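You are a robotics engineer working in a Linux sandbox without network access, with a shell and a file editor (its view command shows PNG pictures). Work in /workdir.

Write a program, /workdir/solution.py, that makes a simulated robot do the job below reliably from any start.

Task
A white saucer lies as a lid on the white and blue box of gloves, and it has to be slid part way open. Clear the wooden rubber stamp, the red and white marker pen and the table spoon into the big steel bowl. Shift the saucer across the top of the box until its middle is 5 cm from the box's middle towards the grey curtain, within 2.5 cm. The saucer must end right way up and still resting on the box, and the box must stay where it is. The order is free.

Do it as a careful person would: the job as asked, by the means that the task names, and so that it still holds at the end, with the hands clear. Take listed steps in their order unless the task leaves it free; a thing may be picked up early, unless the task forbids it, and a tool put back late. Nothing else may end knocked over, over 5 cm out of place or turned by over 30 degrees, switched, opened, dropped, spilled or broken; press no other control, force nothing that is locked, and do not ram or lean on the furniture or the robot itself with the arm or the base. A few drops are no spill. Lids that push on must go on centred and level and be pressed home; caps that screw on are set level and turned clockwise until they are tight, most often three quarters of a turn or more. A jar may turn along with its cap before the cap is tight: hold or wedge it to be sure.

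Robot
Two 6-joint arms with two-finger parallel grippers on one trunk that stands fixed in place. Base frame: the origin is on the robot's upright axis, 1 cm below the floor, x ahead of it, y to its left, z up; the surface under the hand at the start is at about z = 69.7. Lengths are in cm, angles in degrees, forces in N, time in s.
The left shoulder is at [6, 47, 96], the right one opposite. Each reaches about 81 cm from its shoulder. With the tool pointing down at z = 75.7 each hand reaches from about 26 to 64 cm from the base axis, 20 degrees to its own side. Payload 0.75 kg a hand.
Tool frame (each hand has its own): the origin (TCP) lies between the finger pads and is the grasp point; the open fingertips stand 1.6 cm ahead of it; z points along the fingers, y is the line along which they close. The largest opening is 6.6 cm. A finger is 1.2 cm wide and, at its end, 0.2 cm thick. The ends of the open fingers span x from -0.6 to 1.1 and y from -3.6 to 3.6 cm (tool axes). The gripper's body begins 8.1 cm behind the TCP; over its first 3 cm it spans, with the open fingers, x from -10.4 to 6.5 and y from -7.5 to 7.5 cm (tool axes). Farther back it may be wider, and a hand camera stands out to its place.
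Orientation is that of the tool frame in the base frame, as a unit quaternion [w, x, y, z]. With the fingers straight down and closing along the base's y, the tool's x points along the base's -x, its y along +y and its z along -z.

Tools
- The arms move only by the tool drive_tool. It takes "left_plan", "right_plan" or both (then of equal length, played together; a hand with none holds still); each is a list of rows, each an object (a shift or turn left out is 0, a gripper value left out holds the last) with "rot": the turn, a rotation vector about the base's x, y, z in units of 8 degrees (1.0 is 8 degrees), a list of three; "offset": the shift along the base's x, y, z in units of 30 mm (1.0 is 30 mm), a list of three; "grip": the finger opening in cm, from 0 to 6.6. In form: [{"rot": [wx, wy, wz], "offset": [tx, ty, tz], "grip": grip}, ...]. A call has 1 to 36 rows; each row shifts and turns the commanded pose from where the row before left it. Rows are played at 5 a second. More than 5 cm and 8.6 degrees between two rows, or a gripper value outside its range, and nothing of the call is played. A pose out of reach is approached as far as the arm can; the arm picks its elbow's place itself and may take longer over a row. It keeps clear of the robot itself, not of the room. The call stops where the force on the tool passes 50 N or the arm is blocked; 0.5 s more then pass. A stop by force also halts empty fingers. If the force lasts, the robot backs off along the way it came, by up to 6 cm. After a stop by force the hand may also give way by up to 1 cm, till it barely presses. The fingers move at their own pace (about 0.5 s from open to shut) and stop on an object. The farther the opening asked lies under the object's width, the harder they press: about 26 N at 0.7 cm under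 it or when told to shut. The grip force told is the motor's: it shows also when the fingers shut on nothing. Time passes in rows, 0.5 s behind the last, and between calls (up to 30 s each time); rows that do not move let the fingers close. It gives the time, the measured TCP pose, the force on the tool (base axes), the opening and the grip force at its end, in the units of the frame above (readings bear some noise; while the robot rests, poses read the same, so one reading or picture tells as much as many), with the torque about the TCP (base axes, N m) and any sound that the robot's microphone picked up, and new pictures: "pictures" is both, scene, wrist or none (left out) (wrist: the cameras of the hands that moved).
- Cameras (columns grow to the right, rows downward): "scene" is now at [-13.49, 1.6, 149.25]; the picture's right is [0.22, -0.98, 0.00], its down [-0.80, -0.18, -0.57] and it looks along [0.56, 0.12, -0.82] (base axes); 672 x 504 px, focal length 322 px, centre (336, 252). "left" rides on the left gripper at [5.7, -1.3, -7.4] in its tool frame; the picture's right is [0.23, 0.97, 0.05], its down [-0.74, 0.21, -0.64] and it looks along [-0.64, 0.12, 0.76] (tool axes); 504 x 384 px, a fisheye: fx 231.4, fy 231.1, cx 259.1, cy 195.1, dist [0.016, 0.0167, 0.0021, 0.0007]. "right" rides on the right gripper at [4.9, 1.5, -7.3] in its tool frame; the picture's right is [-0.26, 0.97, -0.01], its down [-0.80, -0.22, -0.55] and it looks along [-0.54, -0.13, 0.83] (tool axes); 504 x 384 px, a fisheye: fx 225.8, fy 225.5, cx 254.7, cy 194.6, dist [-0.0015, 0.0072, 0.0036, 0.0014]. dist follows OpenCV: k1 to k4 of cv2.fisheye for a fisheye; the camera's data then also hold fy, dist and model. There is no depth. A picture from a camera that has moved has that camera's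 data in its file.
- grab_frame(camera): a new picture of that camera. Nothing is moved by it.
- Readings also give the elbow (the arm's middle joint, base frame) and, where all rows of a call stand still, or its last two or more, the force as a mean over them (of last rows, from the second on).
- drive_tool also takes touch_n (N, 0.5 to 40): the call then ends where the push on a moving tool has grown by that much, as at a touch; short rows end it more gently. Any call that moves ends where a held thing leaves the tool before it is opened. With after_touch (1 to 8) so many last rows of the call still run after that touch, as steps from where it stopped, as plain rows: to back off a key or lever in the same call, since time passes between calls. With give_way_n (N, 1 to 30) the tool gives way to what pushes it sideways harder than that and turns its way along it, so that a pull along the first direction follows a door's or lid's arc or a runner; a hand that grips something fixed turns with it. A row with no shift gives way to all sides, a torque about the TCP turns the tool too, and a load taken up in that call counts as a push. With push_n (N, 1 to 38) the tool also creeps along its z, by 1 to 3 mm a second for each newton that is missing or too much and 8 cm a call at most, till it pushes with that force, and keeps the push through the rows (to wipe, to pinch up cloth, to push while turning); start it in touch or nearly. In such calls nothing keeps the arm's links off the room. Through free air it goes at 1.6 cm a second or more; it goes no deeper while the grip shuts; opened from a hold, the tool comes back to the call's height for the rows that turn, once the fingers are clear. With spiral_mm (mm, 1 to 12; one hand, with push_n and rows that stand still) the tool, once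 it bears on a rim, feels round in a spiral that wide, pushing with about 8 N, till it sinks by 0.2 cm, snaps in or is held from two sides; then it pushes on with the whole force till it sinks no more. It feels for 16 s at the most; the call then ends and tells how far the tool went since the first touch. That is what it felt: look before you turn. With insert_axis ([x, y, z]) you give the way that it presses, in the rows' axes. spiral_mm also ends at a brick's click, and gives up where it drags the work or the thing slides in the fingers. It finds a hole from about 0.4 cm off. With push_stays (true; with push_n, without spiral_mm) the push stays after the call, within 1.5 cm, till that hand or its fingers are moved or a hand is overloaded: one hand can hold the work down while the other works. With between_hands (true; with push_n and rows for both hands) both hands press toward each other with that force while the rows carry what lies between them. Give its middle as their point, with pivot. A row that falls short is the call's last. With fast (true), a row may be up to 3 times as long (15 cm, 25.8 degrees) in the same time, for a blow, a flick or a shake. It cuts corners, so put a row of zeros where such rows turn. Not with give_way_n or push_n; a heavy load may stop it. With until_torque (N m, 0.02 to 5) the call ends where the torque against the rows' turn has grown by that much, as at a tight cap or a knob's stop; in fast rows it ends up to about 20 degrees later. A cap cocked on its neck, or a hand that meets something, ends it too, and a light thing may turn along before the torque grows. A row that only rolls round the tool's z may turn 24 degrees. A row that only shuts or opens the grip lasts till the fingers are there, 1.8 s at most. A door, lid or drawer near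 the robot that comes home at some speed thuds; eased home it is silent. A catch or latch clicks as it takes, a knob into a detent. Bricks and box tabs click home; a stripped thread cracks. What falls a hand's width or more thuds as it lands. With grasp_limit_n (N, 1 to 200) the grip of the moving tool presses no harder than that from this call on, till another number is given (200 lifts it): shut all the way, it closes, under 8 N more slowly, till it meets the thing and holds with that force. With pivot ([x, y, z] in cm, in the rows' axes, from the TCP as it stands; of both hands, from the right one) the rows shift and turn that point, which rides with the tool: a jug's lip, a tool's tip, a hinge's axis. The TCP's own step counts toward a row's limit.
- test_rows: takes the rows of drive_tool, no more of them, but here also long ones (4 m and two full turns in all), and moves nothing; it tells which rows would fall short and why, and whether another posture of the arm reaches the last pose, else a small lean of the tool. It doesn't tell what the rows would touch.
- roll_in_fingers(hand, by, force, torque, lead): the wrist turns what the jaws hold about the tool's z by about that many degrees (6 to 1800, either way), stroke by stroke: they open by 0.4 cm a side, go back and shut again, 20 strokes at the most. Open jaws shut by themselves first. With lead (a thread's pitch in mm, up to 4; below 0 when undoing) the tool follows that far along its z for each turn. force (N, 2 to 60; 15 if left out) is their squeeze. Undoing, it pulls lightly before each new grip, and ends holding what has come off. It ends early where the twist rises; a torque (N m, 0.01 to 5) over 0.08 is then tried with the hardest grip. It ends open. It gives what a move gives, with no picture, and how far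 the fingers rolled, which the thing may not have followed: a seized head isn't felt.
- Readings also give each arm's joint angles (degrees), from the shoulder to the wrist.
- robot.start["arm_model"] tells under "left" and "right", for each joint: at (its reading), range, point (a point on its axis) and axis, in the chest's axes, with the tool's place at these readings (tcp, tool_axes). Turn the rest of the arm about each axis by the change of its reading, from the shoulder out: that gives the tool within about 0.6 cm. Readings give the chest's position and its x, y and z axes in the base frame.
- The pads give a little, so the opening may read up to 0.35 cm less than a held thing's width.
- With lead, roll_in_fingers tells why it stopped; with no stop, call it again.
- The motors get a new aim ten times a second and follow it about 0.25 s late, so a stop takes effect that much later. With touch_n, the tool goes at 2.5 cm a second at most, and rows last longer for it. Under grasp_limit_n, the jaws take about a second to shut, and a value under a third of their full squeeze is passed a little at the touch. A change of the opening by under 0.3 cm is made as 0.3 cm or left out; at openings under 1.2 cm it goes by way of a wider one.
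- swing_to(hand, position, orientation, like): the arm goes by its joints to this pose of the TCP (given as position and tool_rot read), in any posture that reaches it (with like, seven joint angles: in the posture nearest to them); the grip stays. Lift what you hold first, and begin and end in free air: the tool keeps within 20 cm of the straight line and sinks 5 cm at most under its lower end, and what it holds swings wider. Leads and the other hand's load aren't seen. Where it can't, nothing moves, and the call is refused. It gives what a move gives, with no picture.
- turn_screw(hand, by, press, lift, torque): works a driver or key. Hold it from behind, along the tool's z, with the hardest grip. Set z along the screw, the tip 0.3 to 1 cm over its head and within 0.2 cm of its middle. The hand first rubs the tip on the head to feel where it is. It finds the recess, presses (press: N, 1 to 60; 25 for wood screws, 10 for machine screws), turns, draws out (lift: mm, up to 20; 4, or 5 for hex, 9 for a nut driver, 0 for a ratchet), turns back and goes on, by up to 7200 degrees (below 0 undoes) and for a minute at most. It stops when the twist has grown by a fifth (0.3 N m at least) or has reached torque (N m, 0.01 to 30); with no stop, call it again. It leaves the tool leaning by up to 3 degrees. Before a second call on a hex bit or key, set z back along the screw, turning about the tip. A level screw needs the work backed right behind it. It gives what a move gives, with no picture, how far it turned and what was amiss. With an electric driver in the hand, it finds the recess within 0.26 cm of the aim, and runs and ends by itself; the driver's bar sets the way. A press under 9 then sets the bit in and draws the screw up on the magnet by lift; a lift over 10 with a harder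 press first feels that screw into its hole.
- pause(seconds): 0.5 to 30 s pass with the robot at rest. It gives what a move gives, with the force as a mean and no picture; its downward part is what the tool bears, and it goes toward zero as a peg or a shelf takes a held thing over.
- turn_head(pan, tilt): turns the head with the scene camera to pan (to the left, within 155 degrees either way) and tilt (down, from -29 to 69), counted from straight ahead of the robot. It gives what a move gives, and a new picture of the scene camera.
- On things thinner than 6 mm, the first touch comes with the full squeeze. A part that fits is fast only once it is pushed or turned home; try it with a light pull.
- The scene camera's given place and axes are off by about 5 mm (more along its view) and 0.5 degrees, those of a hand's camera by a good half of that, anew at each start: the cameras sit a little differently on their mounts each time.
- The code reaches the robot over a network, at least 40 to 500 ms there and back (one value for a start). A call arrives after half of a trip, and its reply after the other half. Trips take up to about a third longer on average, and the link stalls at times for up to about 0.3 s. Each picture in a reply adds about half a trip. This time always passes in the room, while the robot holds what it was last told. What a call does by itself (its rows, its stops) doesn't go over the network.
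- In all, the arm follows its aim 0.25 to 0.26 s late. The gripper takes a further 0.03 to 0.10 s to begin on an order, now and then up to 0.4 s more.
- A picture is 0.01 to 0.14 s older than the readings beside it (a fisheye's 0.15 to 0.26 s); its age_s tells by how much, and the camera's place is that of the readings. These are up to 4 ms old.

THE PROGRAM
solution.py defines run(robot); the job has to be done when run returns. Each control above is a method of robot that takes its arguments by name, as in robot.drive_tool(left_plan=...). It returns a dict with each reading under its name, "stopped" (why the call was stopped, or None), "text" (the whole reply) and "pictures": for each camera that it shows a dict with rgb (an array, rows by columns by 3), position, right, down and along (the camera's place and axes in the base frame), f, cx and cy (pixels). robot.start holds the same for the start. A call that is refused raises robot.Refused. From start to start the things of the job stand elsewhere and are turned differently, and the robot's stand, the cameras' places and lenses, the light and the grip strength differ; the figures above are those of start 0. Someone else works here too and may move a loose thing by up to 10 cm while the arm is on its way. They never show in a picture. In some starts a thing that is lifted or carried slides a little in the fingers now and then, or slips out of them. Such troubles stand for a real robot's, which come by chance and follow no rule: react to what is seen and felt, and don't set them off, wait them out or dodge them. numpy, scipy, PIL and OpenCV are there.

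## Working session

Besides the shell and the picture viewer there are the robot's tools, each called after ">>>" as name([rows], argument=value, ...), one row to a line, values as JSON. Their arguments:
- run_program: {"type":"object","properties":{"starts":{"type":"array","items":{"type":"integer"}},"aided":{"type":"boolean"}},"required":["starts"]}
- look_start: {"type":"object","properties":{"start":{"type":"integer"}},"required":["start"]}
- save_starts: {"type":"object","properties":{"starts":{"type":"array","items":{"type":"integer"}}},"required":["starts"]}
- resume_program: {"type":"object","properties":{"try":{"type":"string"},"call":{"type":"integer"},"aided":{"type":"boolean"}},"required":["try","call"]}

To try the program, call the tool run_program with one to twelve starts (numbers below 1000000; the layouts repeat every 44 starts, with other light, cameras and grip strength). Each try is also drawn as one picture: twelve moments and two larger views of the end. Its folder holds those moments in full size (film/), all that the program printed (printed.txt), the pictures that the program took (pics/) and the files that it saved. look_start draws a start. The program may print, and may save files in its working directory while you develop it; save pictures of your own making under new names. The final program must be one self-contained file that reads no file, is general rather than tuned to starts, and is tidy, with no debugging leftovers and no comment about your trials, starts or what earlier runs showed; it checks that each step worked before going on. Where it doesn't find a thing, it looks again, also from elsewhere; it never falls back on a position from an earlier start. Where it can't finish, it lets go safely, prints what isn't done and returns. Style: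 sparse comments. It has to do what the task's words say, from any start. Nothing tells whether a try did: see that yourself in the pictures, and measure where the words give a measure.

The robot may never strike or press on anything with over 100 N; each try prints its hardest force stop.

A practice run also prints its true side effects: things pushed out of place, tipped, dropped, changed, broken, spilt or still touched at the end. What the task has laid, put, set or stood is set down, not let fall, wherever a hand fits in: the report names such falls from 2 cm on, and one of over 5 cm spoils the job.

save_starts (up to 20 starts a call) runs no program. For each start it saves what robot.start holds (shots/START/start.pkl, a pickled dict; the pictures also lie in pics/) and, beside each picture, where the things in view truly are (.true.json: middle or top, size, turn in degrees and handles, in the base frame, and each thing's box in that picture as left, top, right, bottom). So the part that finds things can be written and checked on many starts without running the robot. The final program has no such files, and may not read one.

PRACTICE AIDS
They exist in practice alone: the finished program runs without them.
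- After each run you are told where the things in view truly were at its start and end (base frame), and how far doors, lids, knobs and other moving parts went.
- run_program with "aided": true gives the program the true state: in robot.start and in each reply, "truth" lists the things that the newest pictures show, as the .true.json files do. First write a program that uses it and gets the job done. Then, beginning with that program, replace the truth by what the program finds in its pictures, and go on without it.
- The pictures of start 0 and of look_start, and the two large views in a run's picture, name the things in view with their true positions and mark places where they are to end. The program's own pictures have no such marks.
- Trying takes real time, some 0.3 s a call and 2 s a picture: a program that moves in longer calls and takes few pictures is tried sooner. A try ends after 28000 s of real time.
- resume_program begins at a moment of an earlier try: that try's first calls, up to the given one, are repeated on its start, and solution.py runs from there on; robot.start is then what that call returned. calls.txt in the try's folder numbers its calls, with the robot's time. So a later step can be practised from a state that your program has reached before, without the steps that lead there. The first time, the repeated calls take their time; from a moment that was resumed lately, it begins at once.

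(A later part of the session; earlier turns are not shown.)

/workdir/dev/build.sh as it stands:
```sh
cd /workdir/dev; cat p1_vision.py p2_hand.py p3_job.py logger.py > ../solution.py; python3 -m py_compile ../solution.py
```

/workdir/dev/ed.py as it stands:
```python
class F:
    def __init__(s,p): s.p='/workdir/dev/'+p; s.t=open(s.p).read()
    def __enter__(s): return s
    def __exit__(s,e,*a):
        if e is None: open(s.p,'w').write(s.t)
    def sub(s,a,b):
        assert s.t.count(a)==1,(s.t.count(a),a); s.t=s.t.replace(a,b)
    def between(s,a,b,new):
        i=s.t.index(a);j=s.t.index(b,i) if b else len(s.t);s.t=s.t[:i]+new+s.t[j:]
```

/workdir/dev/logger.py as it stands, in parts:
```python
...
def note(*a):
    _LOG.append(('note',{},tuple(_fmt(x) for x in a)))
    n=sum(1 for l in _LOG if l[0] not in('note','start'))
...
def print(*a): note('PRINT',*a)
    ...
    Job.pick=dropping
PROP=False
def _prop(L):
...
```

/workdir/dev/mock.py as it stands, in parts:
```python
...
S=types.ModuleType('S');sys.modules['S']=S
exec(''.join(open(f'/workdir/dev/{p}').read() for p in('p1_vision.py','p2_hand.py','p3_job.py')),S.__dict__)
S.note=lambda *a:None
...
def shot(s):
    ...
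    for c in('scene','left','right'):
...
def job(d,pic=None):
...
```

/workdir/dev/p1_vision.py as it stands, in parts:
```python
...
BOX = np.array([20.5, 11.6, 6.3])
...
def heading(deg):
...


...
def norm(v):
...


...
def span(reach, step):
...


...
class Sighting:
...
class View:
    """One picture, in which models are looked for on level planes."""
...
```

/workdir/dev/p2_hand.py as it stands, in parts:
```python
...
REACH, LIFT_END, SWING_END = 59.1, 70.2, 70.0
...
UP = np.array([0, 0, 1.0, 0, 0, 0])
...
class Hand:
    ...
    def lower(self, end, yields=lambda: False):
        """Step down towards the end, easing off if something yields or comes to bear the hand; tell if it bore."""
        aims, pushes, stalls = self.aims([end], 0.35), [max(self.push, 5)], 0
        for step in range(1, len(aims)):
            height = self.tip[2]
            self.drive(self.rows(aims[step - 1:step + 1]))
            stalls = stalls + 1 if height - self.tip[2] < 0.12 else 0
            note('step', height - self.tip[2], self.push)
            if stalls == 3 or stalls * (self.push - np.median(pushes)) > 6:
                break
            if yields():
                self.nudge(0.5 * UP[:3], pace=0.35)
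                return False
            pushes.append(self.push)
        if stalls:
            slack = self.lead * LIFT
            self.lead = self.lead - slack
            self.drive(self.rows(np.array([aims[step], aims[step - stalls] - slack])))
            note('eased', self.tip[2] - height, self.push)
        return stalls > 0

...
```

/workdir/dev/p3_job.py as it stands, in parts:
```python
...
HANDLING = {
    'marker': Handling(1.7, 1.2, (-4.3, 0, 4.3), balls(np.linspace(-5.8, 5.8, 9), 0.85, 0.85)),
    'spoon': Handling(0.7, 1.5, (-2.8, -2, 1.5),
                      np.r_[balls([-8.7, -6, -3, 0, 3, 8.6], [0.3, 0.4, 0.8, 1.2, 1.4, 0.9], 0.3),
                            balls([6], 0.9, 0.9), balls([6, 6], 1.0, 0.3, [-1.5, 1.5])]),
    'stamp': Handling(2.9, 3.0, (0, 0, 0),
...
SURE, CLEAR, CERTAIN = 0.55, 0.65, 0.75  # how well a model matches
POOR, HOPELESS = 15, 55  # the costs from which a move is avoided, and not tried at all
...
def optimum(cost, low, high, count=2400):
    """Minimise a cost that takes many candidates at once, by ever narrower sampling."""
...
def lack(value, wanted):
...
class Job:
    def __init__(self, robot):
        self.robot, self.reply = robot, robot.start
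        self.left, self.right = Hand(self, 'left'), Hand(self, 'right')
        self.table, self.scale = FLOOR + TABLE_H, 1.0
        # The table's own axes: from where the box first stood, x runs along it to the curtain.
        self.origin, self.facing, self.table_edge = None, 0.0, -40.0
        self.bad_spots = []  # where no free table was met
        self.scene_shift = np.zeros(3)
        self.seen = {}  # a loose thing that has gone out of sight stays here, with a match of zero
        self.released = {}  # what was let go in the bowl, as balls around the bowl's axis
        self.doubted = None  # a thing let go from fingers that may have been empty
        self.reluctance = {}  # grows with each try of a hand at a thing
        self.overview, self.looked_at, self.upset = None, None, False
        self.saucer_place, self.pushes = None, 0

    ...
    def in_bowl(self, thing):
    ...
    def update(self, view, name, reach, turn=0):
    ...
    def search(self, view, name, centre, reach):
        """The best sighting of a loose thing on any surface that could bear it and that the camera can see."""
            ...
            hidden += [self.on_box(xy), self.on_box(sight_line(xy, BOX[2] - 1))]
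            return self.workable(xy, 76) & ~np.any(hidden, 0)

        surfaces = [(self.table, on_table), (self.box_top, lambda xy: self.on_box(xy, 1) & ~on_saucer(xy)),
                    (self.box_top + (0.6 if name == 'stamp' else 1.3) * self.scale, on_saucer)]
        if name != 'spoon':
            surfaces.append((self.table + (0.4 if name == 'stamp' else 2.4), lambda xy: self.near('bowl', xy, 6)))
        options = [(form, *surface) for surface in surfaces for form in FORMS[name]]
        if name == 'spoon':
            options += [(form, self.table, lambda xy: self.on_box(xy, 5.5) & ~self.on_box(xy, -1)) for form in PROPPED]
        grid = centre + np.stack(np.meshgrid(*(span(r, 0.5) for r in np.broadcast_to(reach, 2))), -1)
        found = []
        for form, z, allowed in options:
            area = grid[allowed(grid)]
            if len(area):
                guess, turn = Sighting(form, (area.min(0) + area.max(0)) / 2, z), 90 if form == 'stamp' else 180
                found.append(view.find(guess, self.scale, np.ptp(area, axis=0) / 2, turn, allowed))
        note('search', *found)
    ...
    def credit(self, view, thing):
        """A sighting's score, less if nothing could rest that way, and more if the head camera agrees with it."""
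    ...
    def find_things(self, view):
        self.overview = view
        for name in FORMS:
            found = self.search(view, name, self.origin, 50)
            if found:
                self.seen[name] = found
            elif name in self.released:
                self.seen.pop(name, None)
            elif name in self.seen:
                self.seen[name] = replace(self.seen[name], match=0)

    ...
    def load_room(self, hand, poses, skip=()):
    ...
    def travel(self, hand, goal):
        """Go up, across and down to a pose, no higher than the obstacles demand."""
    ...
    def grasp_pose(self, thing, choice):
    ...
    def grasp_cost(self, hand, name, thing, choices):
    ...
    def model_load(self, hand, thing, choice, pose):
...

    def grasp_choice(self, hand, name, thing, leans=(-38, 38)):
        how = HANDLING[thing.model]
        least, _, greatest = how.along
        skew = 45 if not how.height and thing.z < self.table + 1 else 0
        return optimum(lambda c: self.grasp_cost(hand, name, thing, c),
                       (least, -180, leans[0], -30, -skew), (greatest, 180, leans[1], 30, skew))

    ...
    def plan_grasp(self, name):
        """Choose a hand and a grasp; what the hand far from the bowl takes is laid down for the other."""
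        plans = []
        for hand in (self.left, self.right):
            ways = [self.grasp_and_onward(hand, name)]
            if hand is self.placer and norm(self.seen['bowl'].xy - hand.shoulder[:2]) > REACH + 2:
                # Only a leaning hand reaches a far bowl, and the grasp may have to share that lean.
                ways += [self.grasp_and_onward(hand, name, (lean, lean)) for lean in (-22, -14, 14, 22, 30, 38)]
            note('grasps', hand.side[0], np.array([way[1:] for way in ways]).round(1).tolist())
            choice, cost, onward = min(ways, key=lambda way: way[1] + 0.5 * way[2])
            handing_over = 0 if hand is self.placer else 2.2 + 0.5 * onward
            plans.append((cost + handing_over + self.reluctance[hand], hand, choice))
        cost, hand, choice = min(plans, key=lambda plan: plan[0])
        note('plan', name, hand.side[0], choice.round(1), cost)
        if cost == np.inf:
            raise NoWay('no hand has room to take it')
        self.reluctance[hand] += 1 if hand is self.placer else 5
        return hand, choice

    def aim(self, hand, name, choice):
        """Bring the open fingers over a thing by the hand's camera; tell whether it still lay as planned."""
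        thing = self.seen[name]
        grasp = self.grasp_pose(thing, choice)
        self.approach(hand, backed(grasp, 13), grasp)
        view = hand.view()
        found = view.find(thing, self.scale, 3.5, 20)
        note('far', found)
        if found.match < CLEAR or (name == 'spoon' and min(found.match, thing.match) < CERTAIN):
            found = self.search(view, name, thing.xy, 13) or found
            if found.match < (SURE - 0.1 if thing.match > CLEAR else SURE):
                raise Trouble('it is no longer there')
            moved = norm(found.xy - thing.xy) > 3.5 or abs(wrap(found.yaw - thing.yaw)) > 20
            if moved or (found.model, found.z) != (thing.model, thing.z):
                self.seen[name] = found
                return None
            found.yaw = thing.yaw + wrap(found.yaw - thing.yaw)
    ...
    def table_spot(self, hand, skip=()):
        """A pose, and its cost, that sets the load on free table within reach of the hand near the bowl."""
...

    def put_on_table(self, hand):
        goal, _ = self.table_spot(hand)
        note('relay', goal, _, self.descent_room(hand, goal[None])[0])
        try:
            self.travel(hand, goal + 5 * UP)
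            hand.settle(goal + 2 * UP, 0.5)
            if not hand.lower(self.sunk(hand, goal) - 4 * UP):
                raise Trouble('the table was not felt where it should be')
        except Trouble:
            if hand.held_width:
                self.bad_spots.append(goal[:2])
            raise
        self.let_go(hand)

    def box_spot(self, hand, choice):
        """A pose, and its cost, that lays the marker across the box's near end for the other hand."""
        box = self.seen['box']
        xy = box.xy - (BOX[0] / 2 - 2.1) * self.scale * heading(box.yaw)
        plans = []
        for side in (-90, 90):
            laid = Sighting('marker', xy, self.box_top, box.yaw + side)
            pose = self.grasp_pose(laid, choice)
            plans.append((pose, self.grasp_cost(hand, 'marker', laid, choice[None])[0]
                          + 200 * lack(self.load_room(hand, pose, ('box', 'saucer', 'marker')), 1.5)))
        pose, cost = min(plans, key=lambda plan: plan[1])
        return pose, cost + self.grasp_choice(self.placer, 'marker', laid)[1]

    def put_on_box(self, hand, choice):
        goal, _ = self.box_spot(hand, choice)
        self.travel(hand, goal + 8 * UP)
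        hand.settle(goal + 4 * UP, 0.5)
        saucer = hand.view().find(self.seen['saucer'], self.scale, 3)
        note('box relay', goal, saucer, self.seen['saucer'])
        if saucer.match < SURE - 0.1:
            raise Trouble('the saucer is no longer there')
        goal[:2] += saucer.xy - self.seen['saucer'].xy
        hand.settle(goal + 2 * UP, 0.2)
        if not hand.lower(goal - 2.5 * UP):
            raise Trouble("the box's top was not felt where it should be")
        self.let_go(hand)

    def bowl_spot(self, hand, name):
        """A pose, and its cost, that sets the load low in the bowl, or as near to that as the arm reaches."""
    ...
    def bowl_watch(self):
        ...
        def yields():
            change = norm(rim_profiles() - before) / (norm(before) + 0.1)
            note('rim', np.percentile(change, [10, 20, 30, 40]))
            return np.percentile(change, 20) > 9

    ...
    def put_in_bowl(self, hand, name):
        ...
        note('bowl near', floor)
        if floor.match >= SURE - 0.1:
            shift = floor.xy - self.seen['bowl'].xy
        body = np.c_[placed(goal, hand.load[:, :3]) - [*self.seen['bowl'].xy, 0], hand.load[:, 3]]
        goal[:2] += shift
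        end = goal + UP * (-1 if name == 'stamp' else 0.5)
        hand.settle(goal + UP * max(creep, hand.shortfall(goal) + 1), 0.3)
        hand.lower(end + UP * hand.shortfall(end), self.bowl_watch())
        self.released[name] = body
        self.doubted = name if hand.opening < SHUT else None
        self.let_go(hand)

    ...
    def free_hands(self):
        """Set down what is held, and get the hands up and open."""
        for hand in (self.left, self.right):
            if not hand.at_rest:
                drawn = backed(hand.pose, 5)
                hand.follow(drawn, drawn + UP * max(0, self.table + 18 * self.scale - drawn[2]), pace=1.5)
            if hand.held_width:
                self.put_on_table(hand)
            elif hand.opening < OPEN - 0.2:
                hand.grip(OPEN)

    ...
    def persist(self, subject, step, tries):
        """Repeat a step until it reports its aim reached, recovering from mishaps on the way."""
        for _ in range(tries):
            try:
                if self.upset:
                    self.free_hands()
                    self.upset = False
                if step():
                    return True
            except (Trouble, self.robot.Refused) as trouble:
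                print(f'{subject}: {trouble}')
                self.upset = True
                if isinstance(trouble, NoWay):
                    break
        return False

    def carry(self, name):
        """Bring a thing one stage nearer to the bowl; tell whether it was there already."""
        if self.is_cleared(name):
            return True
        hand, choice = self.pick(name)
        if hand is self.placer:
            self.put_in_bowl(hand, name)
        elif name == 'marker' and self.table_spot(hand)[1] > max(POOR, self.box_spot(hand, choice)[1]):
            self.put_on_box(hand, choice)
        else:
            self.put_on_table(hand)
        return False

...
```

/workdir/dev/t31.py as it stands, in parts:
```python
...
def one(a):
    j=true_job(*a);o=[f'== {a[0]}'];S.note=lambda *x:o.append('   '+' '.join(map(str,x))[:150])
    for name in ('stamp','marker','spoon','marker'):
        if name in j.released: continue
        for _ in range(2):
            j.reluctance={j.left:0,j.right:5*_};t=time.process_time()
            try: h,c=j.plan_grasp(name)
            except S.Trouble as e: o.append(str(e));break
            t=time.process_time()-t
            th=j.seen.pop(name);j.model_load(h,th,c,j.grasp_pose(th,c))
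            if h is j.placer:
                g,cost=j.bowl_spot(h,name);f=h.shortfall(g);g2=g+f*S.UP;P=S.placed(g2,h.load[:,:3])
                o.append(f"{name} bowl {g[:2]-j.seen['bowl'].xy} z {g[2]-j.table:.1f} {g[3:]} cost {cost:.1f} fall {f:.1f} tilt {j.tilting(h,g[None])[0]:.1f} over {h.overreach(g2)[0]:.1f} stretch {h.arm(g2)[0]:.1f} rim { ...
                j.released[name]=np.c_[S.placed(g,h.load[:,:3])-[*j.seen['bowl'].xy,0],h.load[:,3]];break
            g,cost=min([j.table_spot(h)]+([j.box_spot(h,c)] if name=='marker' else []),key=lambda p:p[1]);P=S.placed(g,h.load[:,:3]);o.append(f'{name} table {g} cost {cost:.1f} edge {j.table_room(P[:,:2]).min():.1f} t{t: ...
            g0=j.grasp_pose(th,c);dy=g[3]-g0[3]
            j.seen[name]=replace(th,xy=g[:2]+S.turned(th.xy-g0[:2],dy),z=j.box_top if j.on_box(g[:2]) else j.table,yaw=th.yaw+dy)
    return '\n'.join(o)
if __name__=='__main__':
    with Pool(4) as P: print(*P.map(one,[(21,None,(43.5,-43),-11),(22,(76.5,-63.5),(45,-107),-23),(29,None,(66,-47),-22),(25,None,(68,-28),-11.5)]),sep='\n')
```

```bash
cd /workdir/dev; python3 ev.py '029_*' | cut -c1-1800; cat > t43.py <<'E'
import pickle,sys,glob,numpy as np
for p in sorted(glob.glob(f'/workdir/runs/{sys.argv[1]}/log.pkl')):
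    L=pickle.load(open(p,'rb'));b=None;o=[]
    for name,k,r in L:
        if name=='note':
            if r[0]=='bowl near': o.append('\n  ');b0=b
            if r[0]=='rim': o.append(f"{'/'.join(str(round(float(x)*100)) for x in r[1].strip('[]').split()[:3])}:{np.linalg.norm(np.subtract(b['centre'],b0['centre'])):.1f}t{b['tilt']}")
            continue
        for t in r.get('truth',[]):
            if t['name']=='steel mixing bowl': b=t
    print(p.split('/')[-2],*o)
E
python3 t43.py '029_*'
```

```text
== 029_start47 TRUE 1.02 69.1 | 26 plan stamp r  | 54 plan stamp l  | 98 plan marker r | 134 plan marker l | 172 *marker [0.2,0.3,-1.3] t13 | 177 plan spoon r  | 217 plan spoon l  | 275 *spoon [-1.0,-0.6,-0.8] t24 | 280 way [5.25 -0.19] | 310 way [0.05 0.21] | 310 way [0.05 0.21] | 310 way [0.05 0.21] | 310 PRINT Done.
== 029_start109 TRUE 0.97 66.7 | 25 plan stamp l  | 62 *stamp [-0.3,-1.9,-2.0] t6 | 62 *bowl [-0.5,0.8,0.4] t6 | 68 plan marker l | 68 PRINT marker: no hand has room to take it | 68 plan spoon l  | 130 *stamp [1.2,-0.6,-0.1] t0 | 130 *spoon [4.4,-1.0,-4.4] t23 | 135 PRINT saucer: loose things on the box are in its way | 135 plan marker l | 135 PRINT marker: no hand has room to take it | 135 PRINT saucer: loose things on the box are in its way | 135 plan marker l | 135 PRINT marker: no hand has room to take it | 135 PRINT saucer: loose things on the box are in its way | 135 PRINT Not done: the marker is not in the bowl; the saucer is not in its place.
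== 029_start110 TRUE 1.05 72.9 | 23 plan stamp r  | 49 plan stamp l  | 90 plan marker r | 127 plan marker l | 163 *stamp [1.1,0.0,0.0] t0 | 163 *marker [0.6,0.4,-0.6] t10 | 164 *stamp [0.6,0.4,0.0] t0 | 168 plan spoon r  | 205 *spoon [-0.1,0.1,0.0] t0 | 210 plan spoon l  | 270 *stamp [0.6,-0.1,0.0] t0 | 270 *spoon [-0.1,0.6,-1.3] t8 | 275 way [4.9 -0.36] | 303 way [-0.04 0.04] | 303 way [-0.04 0.04] | 303 way [-0.04 0.04] | 303 PRINT Done.
== 029_start153 TRUE 0.97 66.7 | 25 plan stamp l  | 54 *stamp [1.3,-2.6,-3.2] t4 | 55 *stamp [-0.9,1.3,-0.2] t0 | 55 *bowl [-1.0,1.5,0.0] t0 | 59 plan marker l | 59 PRINT marker: no hand has room to take it | 59 plan spoon l  | 125 *stamp [1.7,-0.9,0.0] t0 | 125 *spoon [4.6,-1.2,-4.0] t33 | 130 PRINT saucer: loose things on the box are in its way | 130 plan marker r | 163 *box [0.3,-0.1,-0.1] t0 | 168 plan marker l | 184 *box [0.1,-0.3,0.0] t0 | 206 *marker [3.1,0.1,-4.8] t143 | 206 *spoon [0.1,0.0,0.0] t46 | 207 *spoon [-0.7,0.4,-0.2] t33 | 211 way [3.67 -3.52] | 240 way [-0.26 0.15] | 240 way [-0.26 0.15] | 240 PRINT Done.
029_start109 
   3/4/5:0.0t0 4/8/9:0.0t0 13/14/17:0.1t1 17/22/27:0.2t1 28/37/43:0.4t3 27/35/41:0.4t3 35/39/52:0.5t4 40/45/53:0.5t4 43/55/66:0.7t5 
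   2/3/4:0.0t0 3/4/5:0.0t0 4/6/7:0.0t0 3/5/6:0.0t0 3/5/7:0.0t0 3/5/7:0.0t0 3/6/7:0.0t0 3/5/8:0.0t0 4/6/7:0.0t0 5/7/8:0.0t0 4/6/9:0.0t0 4/8/11:0.0t0 3/6/9:0.0t0 3/7/9:0.0t0 8/10/13:0.0t0 9/13/18:0.0t0 10/14/23:0.0t1
029_start110 
   6/7/8:0.0t0 6/7/8:0.0t0 5/7/9:0.0t0 6/8/10:0.0t0 7/8/10:0.0t0 7/8/10:0.0t0 6/8/11:0.0t0 8/10/12:0.0t0 
   7/7/10:0.0t0 6/9/14:0.0t0 10/13/18:0.1t0 16/19/25:0.2t0 15/22/29:0.2t0 19/25/32:0.2t0 
   6/7/9:0.0t0 7/9/10:0.0t0 8/9/10:0.0t0 6/8/10:0.0t0 7/8/11:0.0t0 7/9/11:0.0t0 8/11/13:0.0t0 9/10/12:0.0t0 7/9/13:0.0t0 8/9/12:0.0t0 9/11/13:0.0t0 8/11/14:0.0t0 9/12/15:0.0t0 11/16/19:0.0t0 10/18/22:0.0t0 15/17/24:0.0t0
029_start153 
   13/18/21:0.1t1 15/20/28:0.2t1 25/32/45:0.4t3 30/46/56:0.4t3 
   4/6/7:0.0t0 4/6/9:0.0t0 5/6/7:0.0t0 4/6/10:0.0t0 4/6/10:0.0t0 5/6/9:0.0t0 4/7/8:0.0t0 4/7/10:0.0t0 5/7/9:0.0t0 5/7/10:0.0t0 5/7/11:0.0t0 6/9/12:0.0t0 6/8/13:0.0t0 6/8/14:0.0t0 6/11/15:0.0t0 6/10/13:0.0t0 6/9/14:0.0t0 5/10/15:0.0t0 
   4/7/10:0.0t0 6/8/14:0.0t0 5/7/16:0.0t0 5/9/14:0.0t0 7/11/16:0.0t0 5/10/22:0.0t0
029_start47 
   4/5/6:0.0t0 4/5/6:0.0t0 4/5/6:0.0t0 4/6/6:0.0t0 4/4/6:0.0t0 5/6/7:0.0t0 6/7/9:0.0t0 7/9/9:0.0t0 8/9/11:0.0t0 
   3/3/4:0.0t0 3/4/4:0.0t0 3/5/6:0.0t0 4/5/6:0.0t0 5/6/7:0.0t0 10/12/15:0.1t0 
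   2/3/4:0.0t0 3/3/4:0.0t0 3/3/5:0.0t0 3/4/6:0.0t0 3/4/6:0.0t0 3/4/6:0.0t0 4/5/6:0.0t0 3/5/7:0.0t0 4/6/7:0.0t0 3/5/6:0.0t0 3/4/8:0.0t0 4/6/8:0.0t0 5/7/8:0.0t0 4/7/9:0.0t0 5/7/8:0.0t0 5/7/9:0.0t0
```

```bash
cd /workdir/runs; grep -E ' (grasps|plan|survey|edge|shift|table) ' 029_start109/notes.txt | cut -c1-260; grep -E '^13[45] ' 029_start109/notes.txt | cut -c1-330 | head -8;  grep -E ' (grasps|box relay) ' 029_start153/notes.txt | tail -5 | cut -c1-260
```

```text
6 survey 0.98 67.17 <bowl 65.1,10.2 z67.2 y0 s0.92 m0.84> <box 41.6,-10.4 z67.2 y-43 s0.80 m0.80> <saucer 41.6,-10.5 z73.3 y0 s0.97 m0.97> <tub 44.1,-42.7 z67.2 y-1 s0.92 m0.92>
6 edge 0.43 -9.50
19 table right [ -0.35 -16.37  50.88] -0.43
21 survey 0.98 66.74 <bowl 65.6,10.2 z66.7 y0 s0.92 m0.84> <box 41.8,-10.5 z66.7 y-43 s0.81 m0.81> <saucer 41.8,-10.6 z72.9 y0 s0.97 m0.97> <tub 44.3,-42.9 z66.7 y-1 s0.92 m0.92>
23 shift <saucer 41.5,-11.8 z72.9 y0 s0.78 m0.78> [-0.35 -1.2 ]
25 grasps l [[10.4, 25.2], [13.3, 26.9], [19.7, 23.3], [17.7, 22.5], [12.1, 24.9], [10.7, 26.0], [10.8, 27.9]]
25 grasps r [[0.0, inf]]
25 plan stamp l [   0.  -158.1   33.9  -21.9    0. ] 10.44
36 bowl plan [0.51 5.12] [ 65.87  14.7   73.83 182.81 -32.19  18.13] 25.54 0.81
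68 grasps l [[inf, inf], [inf, inf], [inf, inf], [inf, inf], [inf, inf], [inf, inf], [inf, inf]]
68 grasps r [[2.2, inf]]
68 plan marker l [   4.3 -164.8  -10.6  -22.5    0. ] inf
68 grasps l [[3.7, 10.3], [5.9, 9.6], [4.2, 9.8], [4.7, 9.3], [6.6, 9.2], [10.1, 8.8], [16.2, 8.7]]
68 grasps r [[1.2, inf]]
68 plan spoon l [ -2.8  68.7  -7.2 -12.2   0. ] 3.68
89 bowl plan [-3.43  5.27] [ 61.67  15.39  75.33 239.87 -24.33   7.08] 9.49 0.00
135 grasps l [[inf, inf], [inf, inf], [inf, inf], [inf, inf], [inf, inf], [inf, inf], [inf, inf]]
135 grasps r [[2.1, inf]]
135 plan marker l [  4.3 139.8 -10.1 -22.4   0. ] inf
135 grasps l [[inf, inf], [inf, inf], [inf, inf], [inf, inf], [inf, inf], [inf, inf], [inf, inf]]
135 grasps r [[2.1, inf]]
135 plan marker l [  4.3 139.8 -10.1 -22.4   0. ] inf
134 moved [-0.39  0.    0.58 -0.11 -1.49  0.35]
135 update <bowl 65.0,10.1 z66.7 y0 s0.92 m0.84>
135 update <box 41.6,-11.3 z66.7 y-45 s0.81 m0.81>
135 update <saucer 41.6,-11.3 z72.9 y0 s0.98 m0.98>
135 search <stamp 59.6,11.3 z66.7 y-70 s0.41 m0.34> <fallen stamp 62.5,27.9 z66.7 y-69 s0.41 m0.39> <stamp 47.0,-12.2 z72.9 y-73 s0.30 m0.25> <fallen stamp 31.3,-7.7 z72.9 y-48 s0.30 m0.28> <stamp 44.9,-13.3 z73.5 y63 s0.20 m0.17> <fallen stamp 43.6,-12.3 z73.5 y135 s0.15 m0.15> <stamp 65.9,12.3 z67.1 y7 s0.88 m0.73> <fallen sta
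135 search <marker 58.7,-12.3 z66.7 y-140 s0.41 m0.41> <marker 47.3,-16.8 z72.9 y44 s0.77 m0.77> <marker 44.5,-9.0 z74.2 y135 s0.41 m0.41> <marker 69.1,5.9 z69.1 y-8 s0.39 m0.39>
135 search <spoon 36.9,-1.1 z66.7 y-125 s0.57 m0.56> <spoon 38.4,-16.8 z72.9 y136 s0.61 m0.60> <spoon 38.6,-13.7 z74.2 y-65 s0.26 m0.25> <spoon, handle up 34.0,-12.3 z66.7 y-30 s0.67 m0.66> <spoon, handle down 34.0,-12.9 z66.7 y150 s0.63 m0.61>
135 PRINT saucer: loose things on the box are in its way
130 grasps l [[inf, inf], [inf, inf], [inf, inf], [inf, inf], [inf, inf], [inf, inf], [inf, inf]]
130 grasps r [[2.9, 7.7]]
152 box relay [33.29 -9.   73.14 46.04  0.35 -6.86] <saucer 41.5,-11.5 z73.0 y0 s0.56 m0.61> <saucer 41.9,-11.8 z73.0 y0 s0.97 m0.97>
168 grasps l [[4.7, 14.8], [6.6, 13.9], [5.1, 14.2], [5.1, 13.4], [6.8, 13.7], [10.1, 13.9], [16.0, 15.4]]
168 grasps r [[1.3, 8.1]]
```

```bash
cd /workdir/dev; cat > t44.py <<'E'
# false sightings in the last head views of logged tries
from mock import *
import glob
from multiprocessing import Pool
def one(p):
    L=pickle.load(open(p,'rb'))
    if len(L[0])<3 or 'truth' not in L[0][2] or L[-1][2][-1]!='Done.': return ''
    j=job(L[0][2]);T={};G=S.Sighting;tub=None;sc=[]
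    for name,k,r in L:
        if name=='note':
            if r[0]=='survey':
                for x in r:
                    if x.startswith('<tub'): tub=np.array(eval(x.split()[1]))
            continue
        T.update({t['name']:t for t in r.get('truth',[])})
        if 'scene' in r.get('pictures',{}): sc=sc[-1:]+[(r['pictures']['scene'],dict(T))]
    if tub is None: return ''
    o=[]
    for pic,T in sc:
        b=T['box of nitrile gloves'];j.table=b['foot_top_z'][0];j.scale=b['size'][0]/20.5;j.origin,j.facing=np.array(b['centre'][:2]),b['yaw']
        bw=T.get('steel mixing bowl',{}).get('centre') or T['mixing bowl']['top']
        j.seen={'box':G('box',j.origin,j.table,b['yaw']),'saucer':G('saucer',np.array(T['saucer']['centre'][:2]),j.box_top),'bowl':G('bowl',np.array(bw[:2]),j.table),'tub':G('tub',tub,j.table)}
        j.overview=S.View(pic);F=[];S.note=lambda *a:F.extend(a[1:]);j.search(j.overview,'spoon',j.origin,50)
        o.append(f"{max(f.match for f in F[:3]):.2f}/{max(f.match for f in F[3:]):.2f}/{max(j.credit(j.overview,f) for f in F[3:]):.2f}")
    return p.split('start')[-1][:-8]+' '+' '.join(o)
ps=[p for g in sys.argv[1:] for p in sorted(glob.glob(f'/workdir/runs/{g}/log.pkl'))]
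with Pool(3) as P: print(*filter(None,P.map(one,ps,1)),sep=' | ')
E
timeout 560 python3 t44.py '02[12789]_*' '01[789]_*'
```

```text
100 0.61/0.64/0.47 0.61/0.62/0.43 | 101 0.55/0.60/0.54 0.58/0.60/0.43 | 105 0.50/0.54/0.35 0.46/0.54/0.45 | 135 0.53/0.52/0.49 0.51/0.50/0.47 | 136 0.52/0.51/0.48 0.52/0.50/0.47 | 139 0.54/0.52/0.33 0.56/0.51/0.48 | 141 0.53/0.68/0.50 0.58/0.64/0.61 | 147 0.51/0.49/0.46 0.52/0.48/0.30 | 151 0.61/0.61/0.58 0.62/0.64/0.61 | 88 0.51/0.51/0.40 0.50/0.51/0.48 | 135 0.51/0.53/0.50 0.52/0.50/0.47 | 147 0.47/0.53/0.50 0.51/0.53/0.51 | 46 0.57/0.52/0.49 0.56/0.56/0.53 | 48 0.53/0.47/0.44 0.52/0.54/0.51 | 50 0.61/0.61/0.58 0.58/0.64/0.46 | 60 0.52/0.53/0.50 0.55/0.53/0.50 | 25 0.57/0.57/0.38 0.57/0.59/0.40 | 29 0.62/0.68/0.66 0.59/0.62/0.55 | 65 0.57/0.64/0.46 0.61/0.59/0.55 | 66 0.40/0.51/0.48 0.40/0.49/0.46 | 110 0.46/0.49/0.46 0.46/0.46/0.43 | 154 0.42/0.50/0.47 0.43/0.48/0.45 | 47 0.64/0.53/0.50 0.65/0.56/0.49 | 52 0.58/0.55/0.52 0.50/0.57/0.54 | 57 0.51/0.54/0.36 0.55/0.57/0.39 | 70 0.56/0.50/0.47 0.55/0.50/0.47 | 110 0.50/0.59/0.54 0.56/0.60/0.54 | 153 0.60/0.63/0.56 0.67/0.66/0.48 | 47 0.56/0.57/0.53 0.57/0.62/0.59 | 100 0.81/0.63/0.60 0.58/0.65/0.60 | 101 0.61/0.60/0.42 0.58/0.61/0.43 | 103 0.53/0.55/0.52 0.52/0.56/0.53 | 107 0.48/0.51/0.48 0.59/0.48/0.41 | 88 0.54/0.47/0.44 0.53/0.56/0.54 | 91 0.57/0.55/0.52 0.56/0.56/0.53 | 93 0.55/0.56/0.53 0.56/0.55/0.52 | 97 0.53/0.58/0.44 0.51/0.59/0.41 | 98 0.52/0.49/0.46 0.51/0.51/0.48 | 100 0.59/0.60/0.42 0.63/0.67/0.50
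```

```bash
cd /workdir/dev; python3 - <<'E'
from ed import F
with F('p3_job.py') as f:
    f.sub("return np.percentile(change, 20) > 9","return np.percentile(change, 20) > 0.33")
    f.sub("""        if name == 'spoon':
            options +=""","""        if name == 'spoon' and name in self.astray:
            options +=""")
    f.between("            if found:\n                self.seen[name] = found\n            elif name in self.released","            elif name in self.seen:","""            weak = not found or (found.match < CERTAIN and not self.in_bowl(found))
            if weak and name in self.released:
                self.seen.pop(name, None)
            elif found:
                self.seen[name] = replace(found, match=SURE) if weak and name in self.astray else found
""")
    f.sub("        self.reluctance = {}  #","        self.astray = set()  # what has had a mishap, and may lie anywhere and anyhow\n        self.reluctance = {}  #")
    f.sub("(name == 'spoon' and min(found.match, thing.match) < CERTAIN)","(name in self.astray and found.match < CERTAIN)")
    f.sub("""                self.upset = True
""","""                self.upset = True
                self.astray.add(subject)
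""")
    f.sub("""        self.released[name] = body
""","""        self.released[name] = body
        self.astray.discard(name)
""")
    f.between("    def grasp_choice(self","        cost, hand, choice = min(plans",'''    def grasp_choice(self, hand, name, thing, along=None, lean=None):
        how = HANDLING[thing.model]
        alongs, leans = how.along if along is None else [along], (-38, 38) if lean is None else [lean]
        skew = 45 if not how.height and thing.z < self.table + 1 else 0
        return optimum(lambda c: self.grasp_cost(hand, name, thing, c),
                       (alongs[0], -180, leans[0], -30, -skew), (alongs[-1], 180, leans[-1], 30, skew))

    def grasp_and_onward(self, hand, name, **fixed):
        """A choice, its cost, and that of putting the load down afterwards."""
        thing = self.seen[name]
        choice, cost = self.grasp_choice(hand, name, thing, **fixed)
        if cost > HOPELESS:
            return choice, np.inf, np.inf
        self.model_load(hand, thing, choice, self.grasp_pose(thing, choice))
        if hand is self.placer:
            return choice, cost, self.bowl_spot(hand, name)[1]
        _, _, onward = self.plan_handover(hand, name, choice)
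        return choice, cost, onward if onward < HOPELESS else np.inf

    def plan_grasp(self, name):
        """Choose a hand and a grasp; what the hand far from the bowl takes is laid down for the other."""
        plans = []
        for hand in (self.left, self.right):
            ways = [self.grasp_and_onward(hand, name)]
            if hand is self.placer and norm(self.seen['bowl'].xy - hand.shoulder[:2]) > REACH + 2:
                # Only a leaning hand reaches a far bowl, and the grasp may have to share that lean.
                ways += [self.grasp_and_onward(hand, name, lean=lean) for lean in (-22, -14, 14, 22, 30, 38)]
            elif name == 'marker' and hand is not self.placer and ways[0][2] > POOR:
                ways += [self.grasp_and_onward(hand, name, along=along, lean=0) for along in span(4, 2)]
            note('grasps', hand.side[0], np.array([way[1:] for way in ways]).round(1).tolist())
            choice, cost, onward = min(ways, key=lambda way: way[1] + 0.5 * way[2])
            handing_over = 0 if hand is self.placer else 2.2 + 0.5 * onward
            plans.append((cost + handing_over + self.reluctance[hand], hand, choice))
''')
    f.sub("""    def put_on_table(self, hand):
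        goal, _ = self.table_spot(hand)
        note('relay', goal, _, self""","""    def put_on_table(self, hand, goal):
        note('relay', goal, self""")
    f.sub("""                self.put_on_table(hand)
            elif hand.opening""","""                self.put_on_table(hand, self.table_spot(hand)[0])
            elif hand.opening""")
    f.between("    def box_spot(self","        self.travel(hand, goal + 8 * UP)",'''    def box_spot(self, hand, choice, side):
        """A pose, and its cost, that lays the marker across the box's near end."""
        box = self.seen['box']
        xy = box.xy - (BOX[0] / 2 - 2.1) * self.scale * heading(box.yaw)
        laid = Sighting('marker', xy, self.box_top, box.yaw + side)

        def cost(c):
            room = self.load_room(hand, self.grasp_pose(laid, c), ('box', 'saucer', 'marker'))
            return self.grasp_cost(hand, 'marker', laid, c) + 200 * lack(room, 1.5) + ((c[:, 2] - choice[2]) / 3) ** 2

        best, total = optimum(cost, (*choice[:2], -38, -30, 0), (*choice[:2], 38, 30, 0), 600)
        return self.grasp_pose(laid, best), total + self.grasp_choice(self.placer, 'marker', laid)[1]

    def plan_handover(self, hand, name, choice):
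        """How, where and at what cost the load is laid down for the other hand."""
        plans = [(self.put_on_table, *self.table_spot(hand, (name,)))]
        if name == 'marker' and plans[0][2] > POOR:
            plans += [(self.put_on_box, *self.box_spot(hand, choice, side)) for side in (-90, 90)]
        return min(plans, key=lambda plan: plan[2])

    def put_on_box(self, hand, goal):
''')
    f.between("        elif name == 'marker' and self.table_spot(hand)[1] >","        return False","""        else:
            put_down, goal, _ = self.plan_handover(hand, name, choice)
            put_down(hand, goal)
""")
with F('t31.py') as f:
    f.sub("g,cost=min([j.table_spot(h)]+([j.box_spot(h,c)] if name=='marker' else []),key=lambda p:p[1]);","_p,g,cost=j.plan_handover(h,name,c);")
    f.sub("[(21,None,(43.5,-43),-11),(22,(76.5,-63.5),(45,-107),-23),(29,None,(66,-47),-22),(25,None,(68,-28),-11.5)]","[(21,None,(44.3,-42.9),-9.5),(109,None,(39.5,-41.5),-12),(197,None,(44,-43),-10)]")
E
sh build.sh; awk 'length>120' p1_vision.py p2_hand.py p3_job.py; timeout 500 python3 t31.py | cut -c1-200; for s in 21 65 109 153 197 22 66 110 154 198; do python3 -c "
from mock import *
d,T=shot($s);print($s,T['box of nitrile gloves']['centre'])"; done
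```

```text
== 21
   grasps l [[10.1, 25.6], [12.5, 27.9], [17.9, 22.5], [16.1, 21.8], [11.5, 23.5], [10.3, 24.7], [10.6, 26.2]]
   grasps r [[0.0, inf]]
   plan stamp l [  0.  127.3  30.   24.6   0. ] 10.321090535644366
stamp bowl [-0.6  4.1] z 6.8 [ 88.5 -22.3  29. ] cost 24.7 fall 1.5 tilt 0.5 over -0.1 stretch 55.2 rim 1.4 crowd 3.3 roll 119 mid 5.7 t46
   grasps l [[inf, inf], [inf, inf], [inf, inf], [inf, inf], [inf, inf], [inf, inf], [inf, inf]]
   grasps r [[1.9, inf], [2.2, inf], [3.5, inf], [4.3, inf], [3.8, inf], [3.4, inf]]
   plan marker l [   4.3 -156.7   -8.5  -21.     0. ] inf
no hand has room to take it
   grasps l [[3.4, 11.7], [5.8, 9.8], [3.9, 10.7], [4.5, 9.7], [6.5, 9.3], [10.0, 8.9], [16.3, 9.1]]
   grasps r [[1.2, inf]]
   plan spoon l [ -2.8   8.9  -6.7 -11.7   0. ] 3.359601077693073
spoon bowl [-4.7  4.3] z 8.6 [249.7 -22.7   6. ] cost 11.7 fall 0.0 tilt 1.0 over -1.2 stretch 55.1 rim 1.8 crowd 1.2 roll -79 mid 8.6 t50
   grasps l [[inf, inf], [inf, inf], [inf, inf], [inf, inf], [inf, inf], [inf, inf], [inf, inf]]
   grasps r [[1.9, 6.1]]
   plan marker r [ -4.3 -12.4  -2.7  -2.2   0. ] 7.150374000127439
marker table [32.8 -8.4 72.9 45.  -3.9 -0. ] cost 6.1 edge 1.6 t29
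   grasps l [[4.2, 23.6], [6.3, 19.6], [4.7, 21.2], [4.7, 20.3], [6.5, 18.0], [9.8, 17.2], [15.8, 19.2]]
   grasps r [[1.9, 6.1]]
   plan marker l [ 3.3  1.4 14.  11.2  0. ] 4.74003157040273
marker bowl [-5.5  6.3] z 7.7 [ 61.1 -12.9  13.5] cost 20.3 fall 0.0 tilt 0.5 over -1.2 stretch 54.9 rim 1.5 crowd 2.0 roll 92 mid 7.6 t55
== 109
   grasps l [[10.0, 28.1], [12.2, 28.2], [17.3, 22.5], [15.6, 21.6], [11.2, 24.6], [10.1, 25.9], [10.5, 25.6]]
   grasps r [[0.0, 40.4]]
   plan stamp l [   0.  -156.1   30.   -24.3    0. ] 10.14384262789826
stamp bowl [0.6 4.6] z 6.6 [179.4 -29.1  19.5] cost 25.9 fall 1.4 tilt 2.7 over -0.1 stretch 55.3 rim 1.5 crowd 2.6 roll -151 mid 5.5 t46
   grasps l [[inf, inf], [inf, inf], [inf, inf], [inf, inf], [inf, inf], [inf, inf], [inf, inf]]
   grasps r [[2.1, inf], [2.3, inf], [3.5, inf], [4.3, inf], [3.8, inf], [3.4, inf]]
   plan marker l [   4.3 -156.7   -8.5  -21.     0. ] inf
no hand has room to take it
   grasps l [[3.4, 10.6], [5.8, 10.0], [3.9, 9.8], [4.5, 9.5], [6.5, 9.0], [10.0, 9.0], [16.3, 8.9]]
   grasps r [[1.2, inf]]
   plan spoon l [ -2.8   8.9  -6.7 -11.7   0. ] 3.359601077693073
spoon bowl [-5.   4.3] z 8.5 [252.5 -23.4   4.7] cost 10.6 fall 0.0 tilt 1.0 over -1.2 stretch 55.0 rim 1.6 crowd 1.8 roll -76 mid 8.4 t49
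   grasps l [[inf, inf], [inf, inf], [inf, inf], [inf, inf], [inf, inf], [inf, inf], [inf, inf]]
   grasps r [[2.1, 6.2]]
   plan marker r [-4.3 54.2 -0.4 -1.8  0. ] 7.434382507374597
marker table [32.8 -8.4 72.9 45.  -2.5  1.7] cost 6.2 edge 4.1 t29
   grasps l [[4.2, 24.2], [6.3, 19.8], [4.7, 21.7], [4.7, 20.8], [6.5, 17.8], [9.8, 17.1], [15.8, 18.1]]
   grasps r [[1.9, 6.1]]
   plan marker l [ 3.3  1.4 14.  11.2  0. ] 4.74003157040273
marker bowl [-7.8  2.8] z 7.2 [116.8 -13.    4.7] cost 20.8 fall 0.0 tilt 0.1 over -0.2 stretch 56.2 rim 1.2 crowd 3.7 roll 151 mid 7.4 t55
== 197
   grasps l [[10.0, 24.5], [12.2, 28.1], [17.4, 22.8], [15.7, 21.8], [11.3, 23.5], [10.2, 24.8], [10.5, 25.6]]
   grasps r [[0.0, inf]]
   plan stamp l [   0.  -158.8   32.9  -21.4    0. ] 9.966751945366768
stamp bowl [1.  4.9] z 6.6 [181.  -30.8  18.6] cost 24.5 fall 1.3 tilt 1.2 over -0.1 stretch 55.1 rim 1.3 crowd 3.2 roll -150 mid 5.4 t46
   grasps l [[inf, inf], [inf, inf], [inf, inf], [inf, inf], [inf, inf], [inf, inf], [inf, inf]]
   grasps r [[1.9, inf], [2.2, inf], [3.5, inf], [4.3, inf], [3.8, inf], [3.4, inf]]
   plan marker l [   4.3 -178.1  -10.2  -20.8    0. ] inf
no hand has room to take it
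   grasps l [[3.4, 10.7], [5.8, 9.5], [3.9, 9.9], [4.5, 9.3], [6.5, 9.6], [10.1, 8.9], [16.3, 8.8]]
   grasps r [[1.2, inf]]
   plan spoon l [ -2.8  23.7  -6.6 -11.8   0. ] 3.375264091019332
spoon bowl [-4.4  4.6] z 8.5 [247.2 -24.3   4.3] cost 10.7 fall 0.0 tilt 1.3 over -1.1 stretch 55.1 rim 1.7 crowd 1.8 roll -81 mid 8.3 t49
   grasps l [[inf, inf], [inf, inf], [inf, inf], [inf, inf], [inf, inf], [inf, inf], [inf, inf]]
   grasps r [[1.9, 6.1]]
   plan marker r [-4.3 29.4 -3.1 -2.2  0. ] 7.12778382113741
marker table [32.8 -8.4 72.9 45.  -4.1 -0.3] cost 6.1 edge 2.1 t29
   grasps l [[4.2, 23.9], [6.3, 19.3], [4.7, 21.2], [4.8, 19.3], [6.5, 17.7], [9.9, 16.7], [15.8, 17.5]]
   grasps r [[1.9, 6.1]]
   plan marker l [  3.3 -79.9  14.   11.3   0. ] 4.7548129972114594
marker bowl [-3.5  2.2] z 7.0 [ 64.9 -24.4  13.1] cost 19.3 fall 0.0 tilt 1.9 over -0.1 stretch 55.4 rim 1.3 crowd 3.1 roll 98 mid 6.7 t55
21 [41.3, -11.0, 69.8]
65 [41.3, -11.0, 69.8]
109 [41.3, -11.0, 69.8]
153 [41.3, -11.0, 69.8]
197 [41.3, -11.0, 69.8]
22 [51.8, -78.3, 80.4]
66 [51.8, -78.3, 80.4]
110 [51.8, -78.3, 80.4]
154 [51.8, -78.3, 80.4]
198 [51.8, -78.3, 80.4]
```

```bash
cd /workdir/dev; sed -i 's/^PROP=False/PROP=True/' logger.py; sh build.sh
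```

```text
(no output)
```

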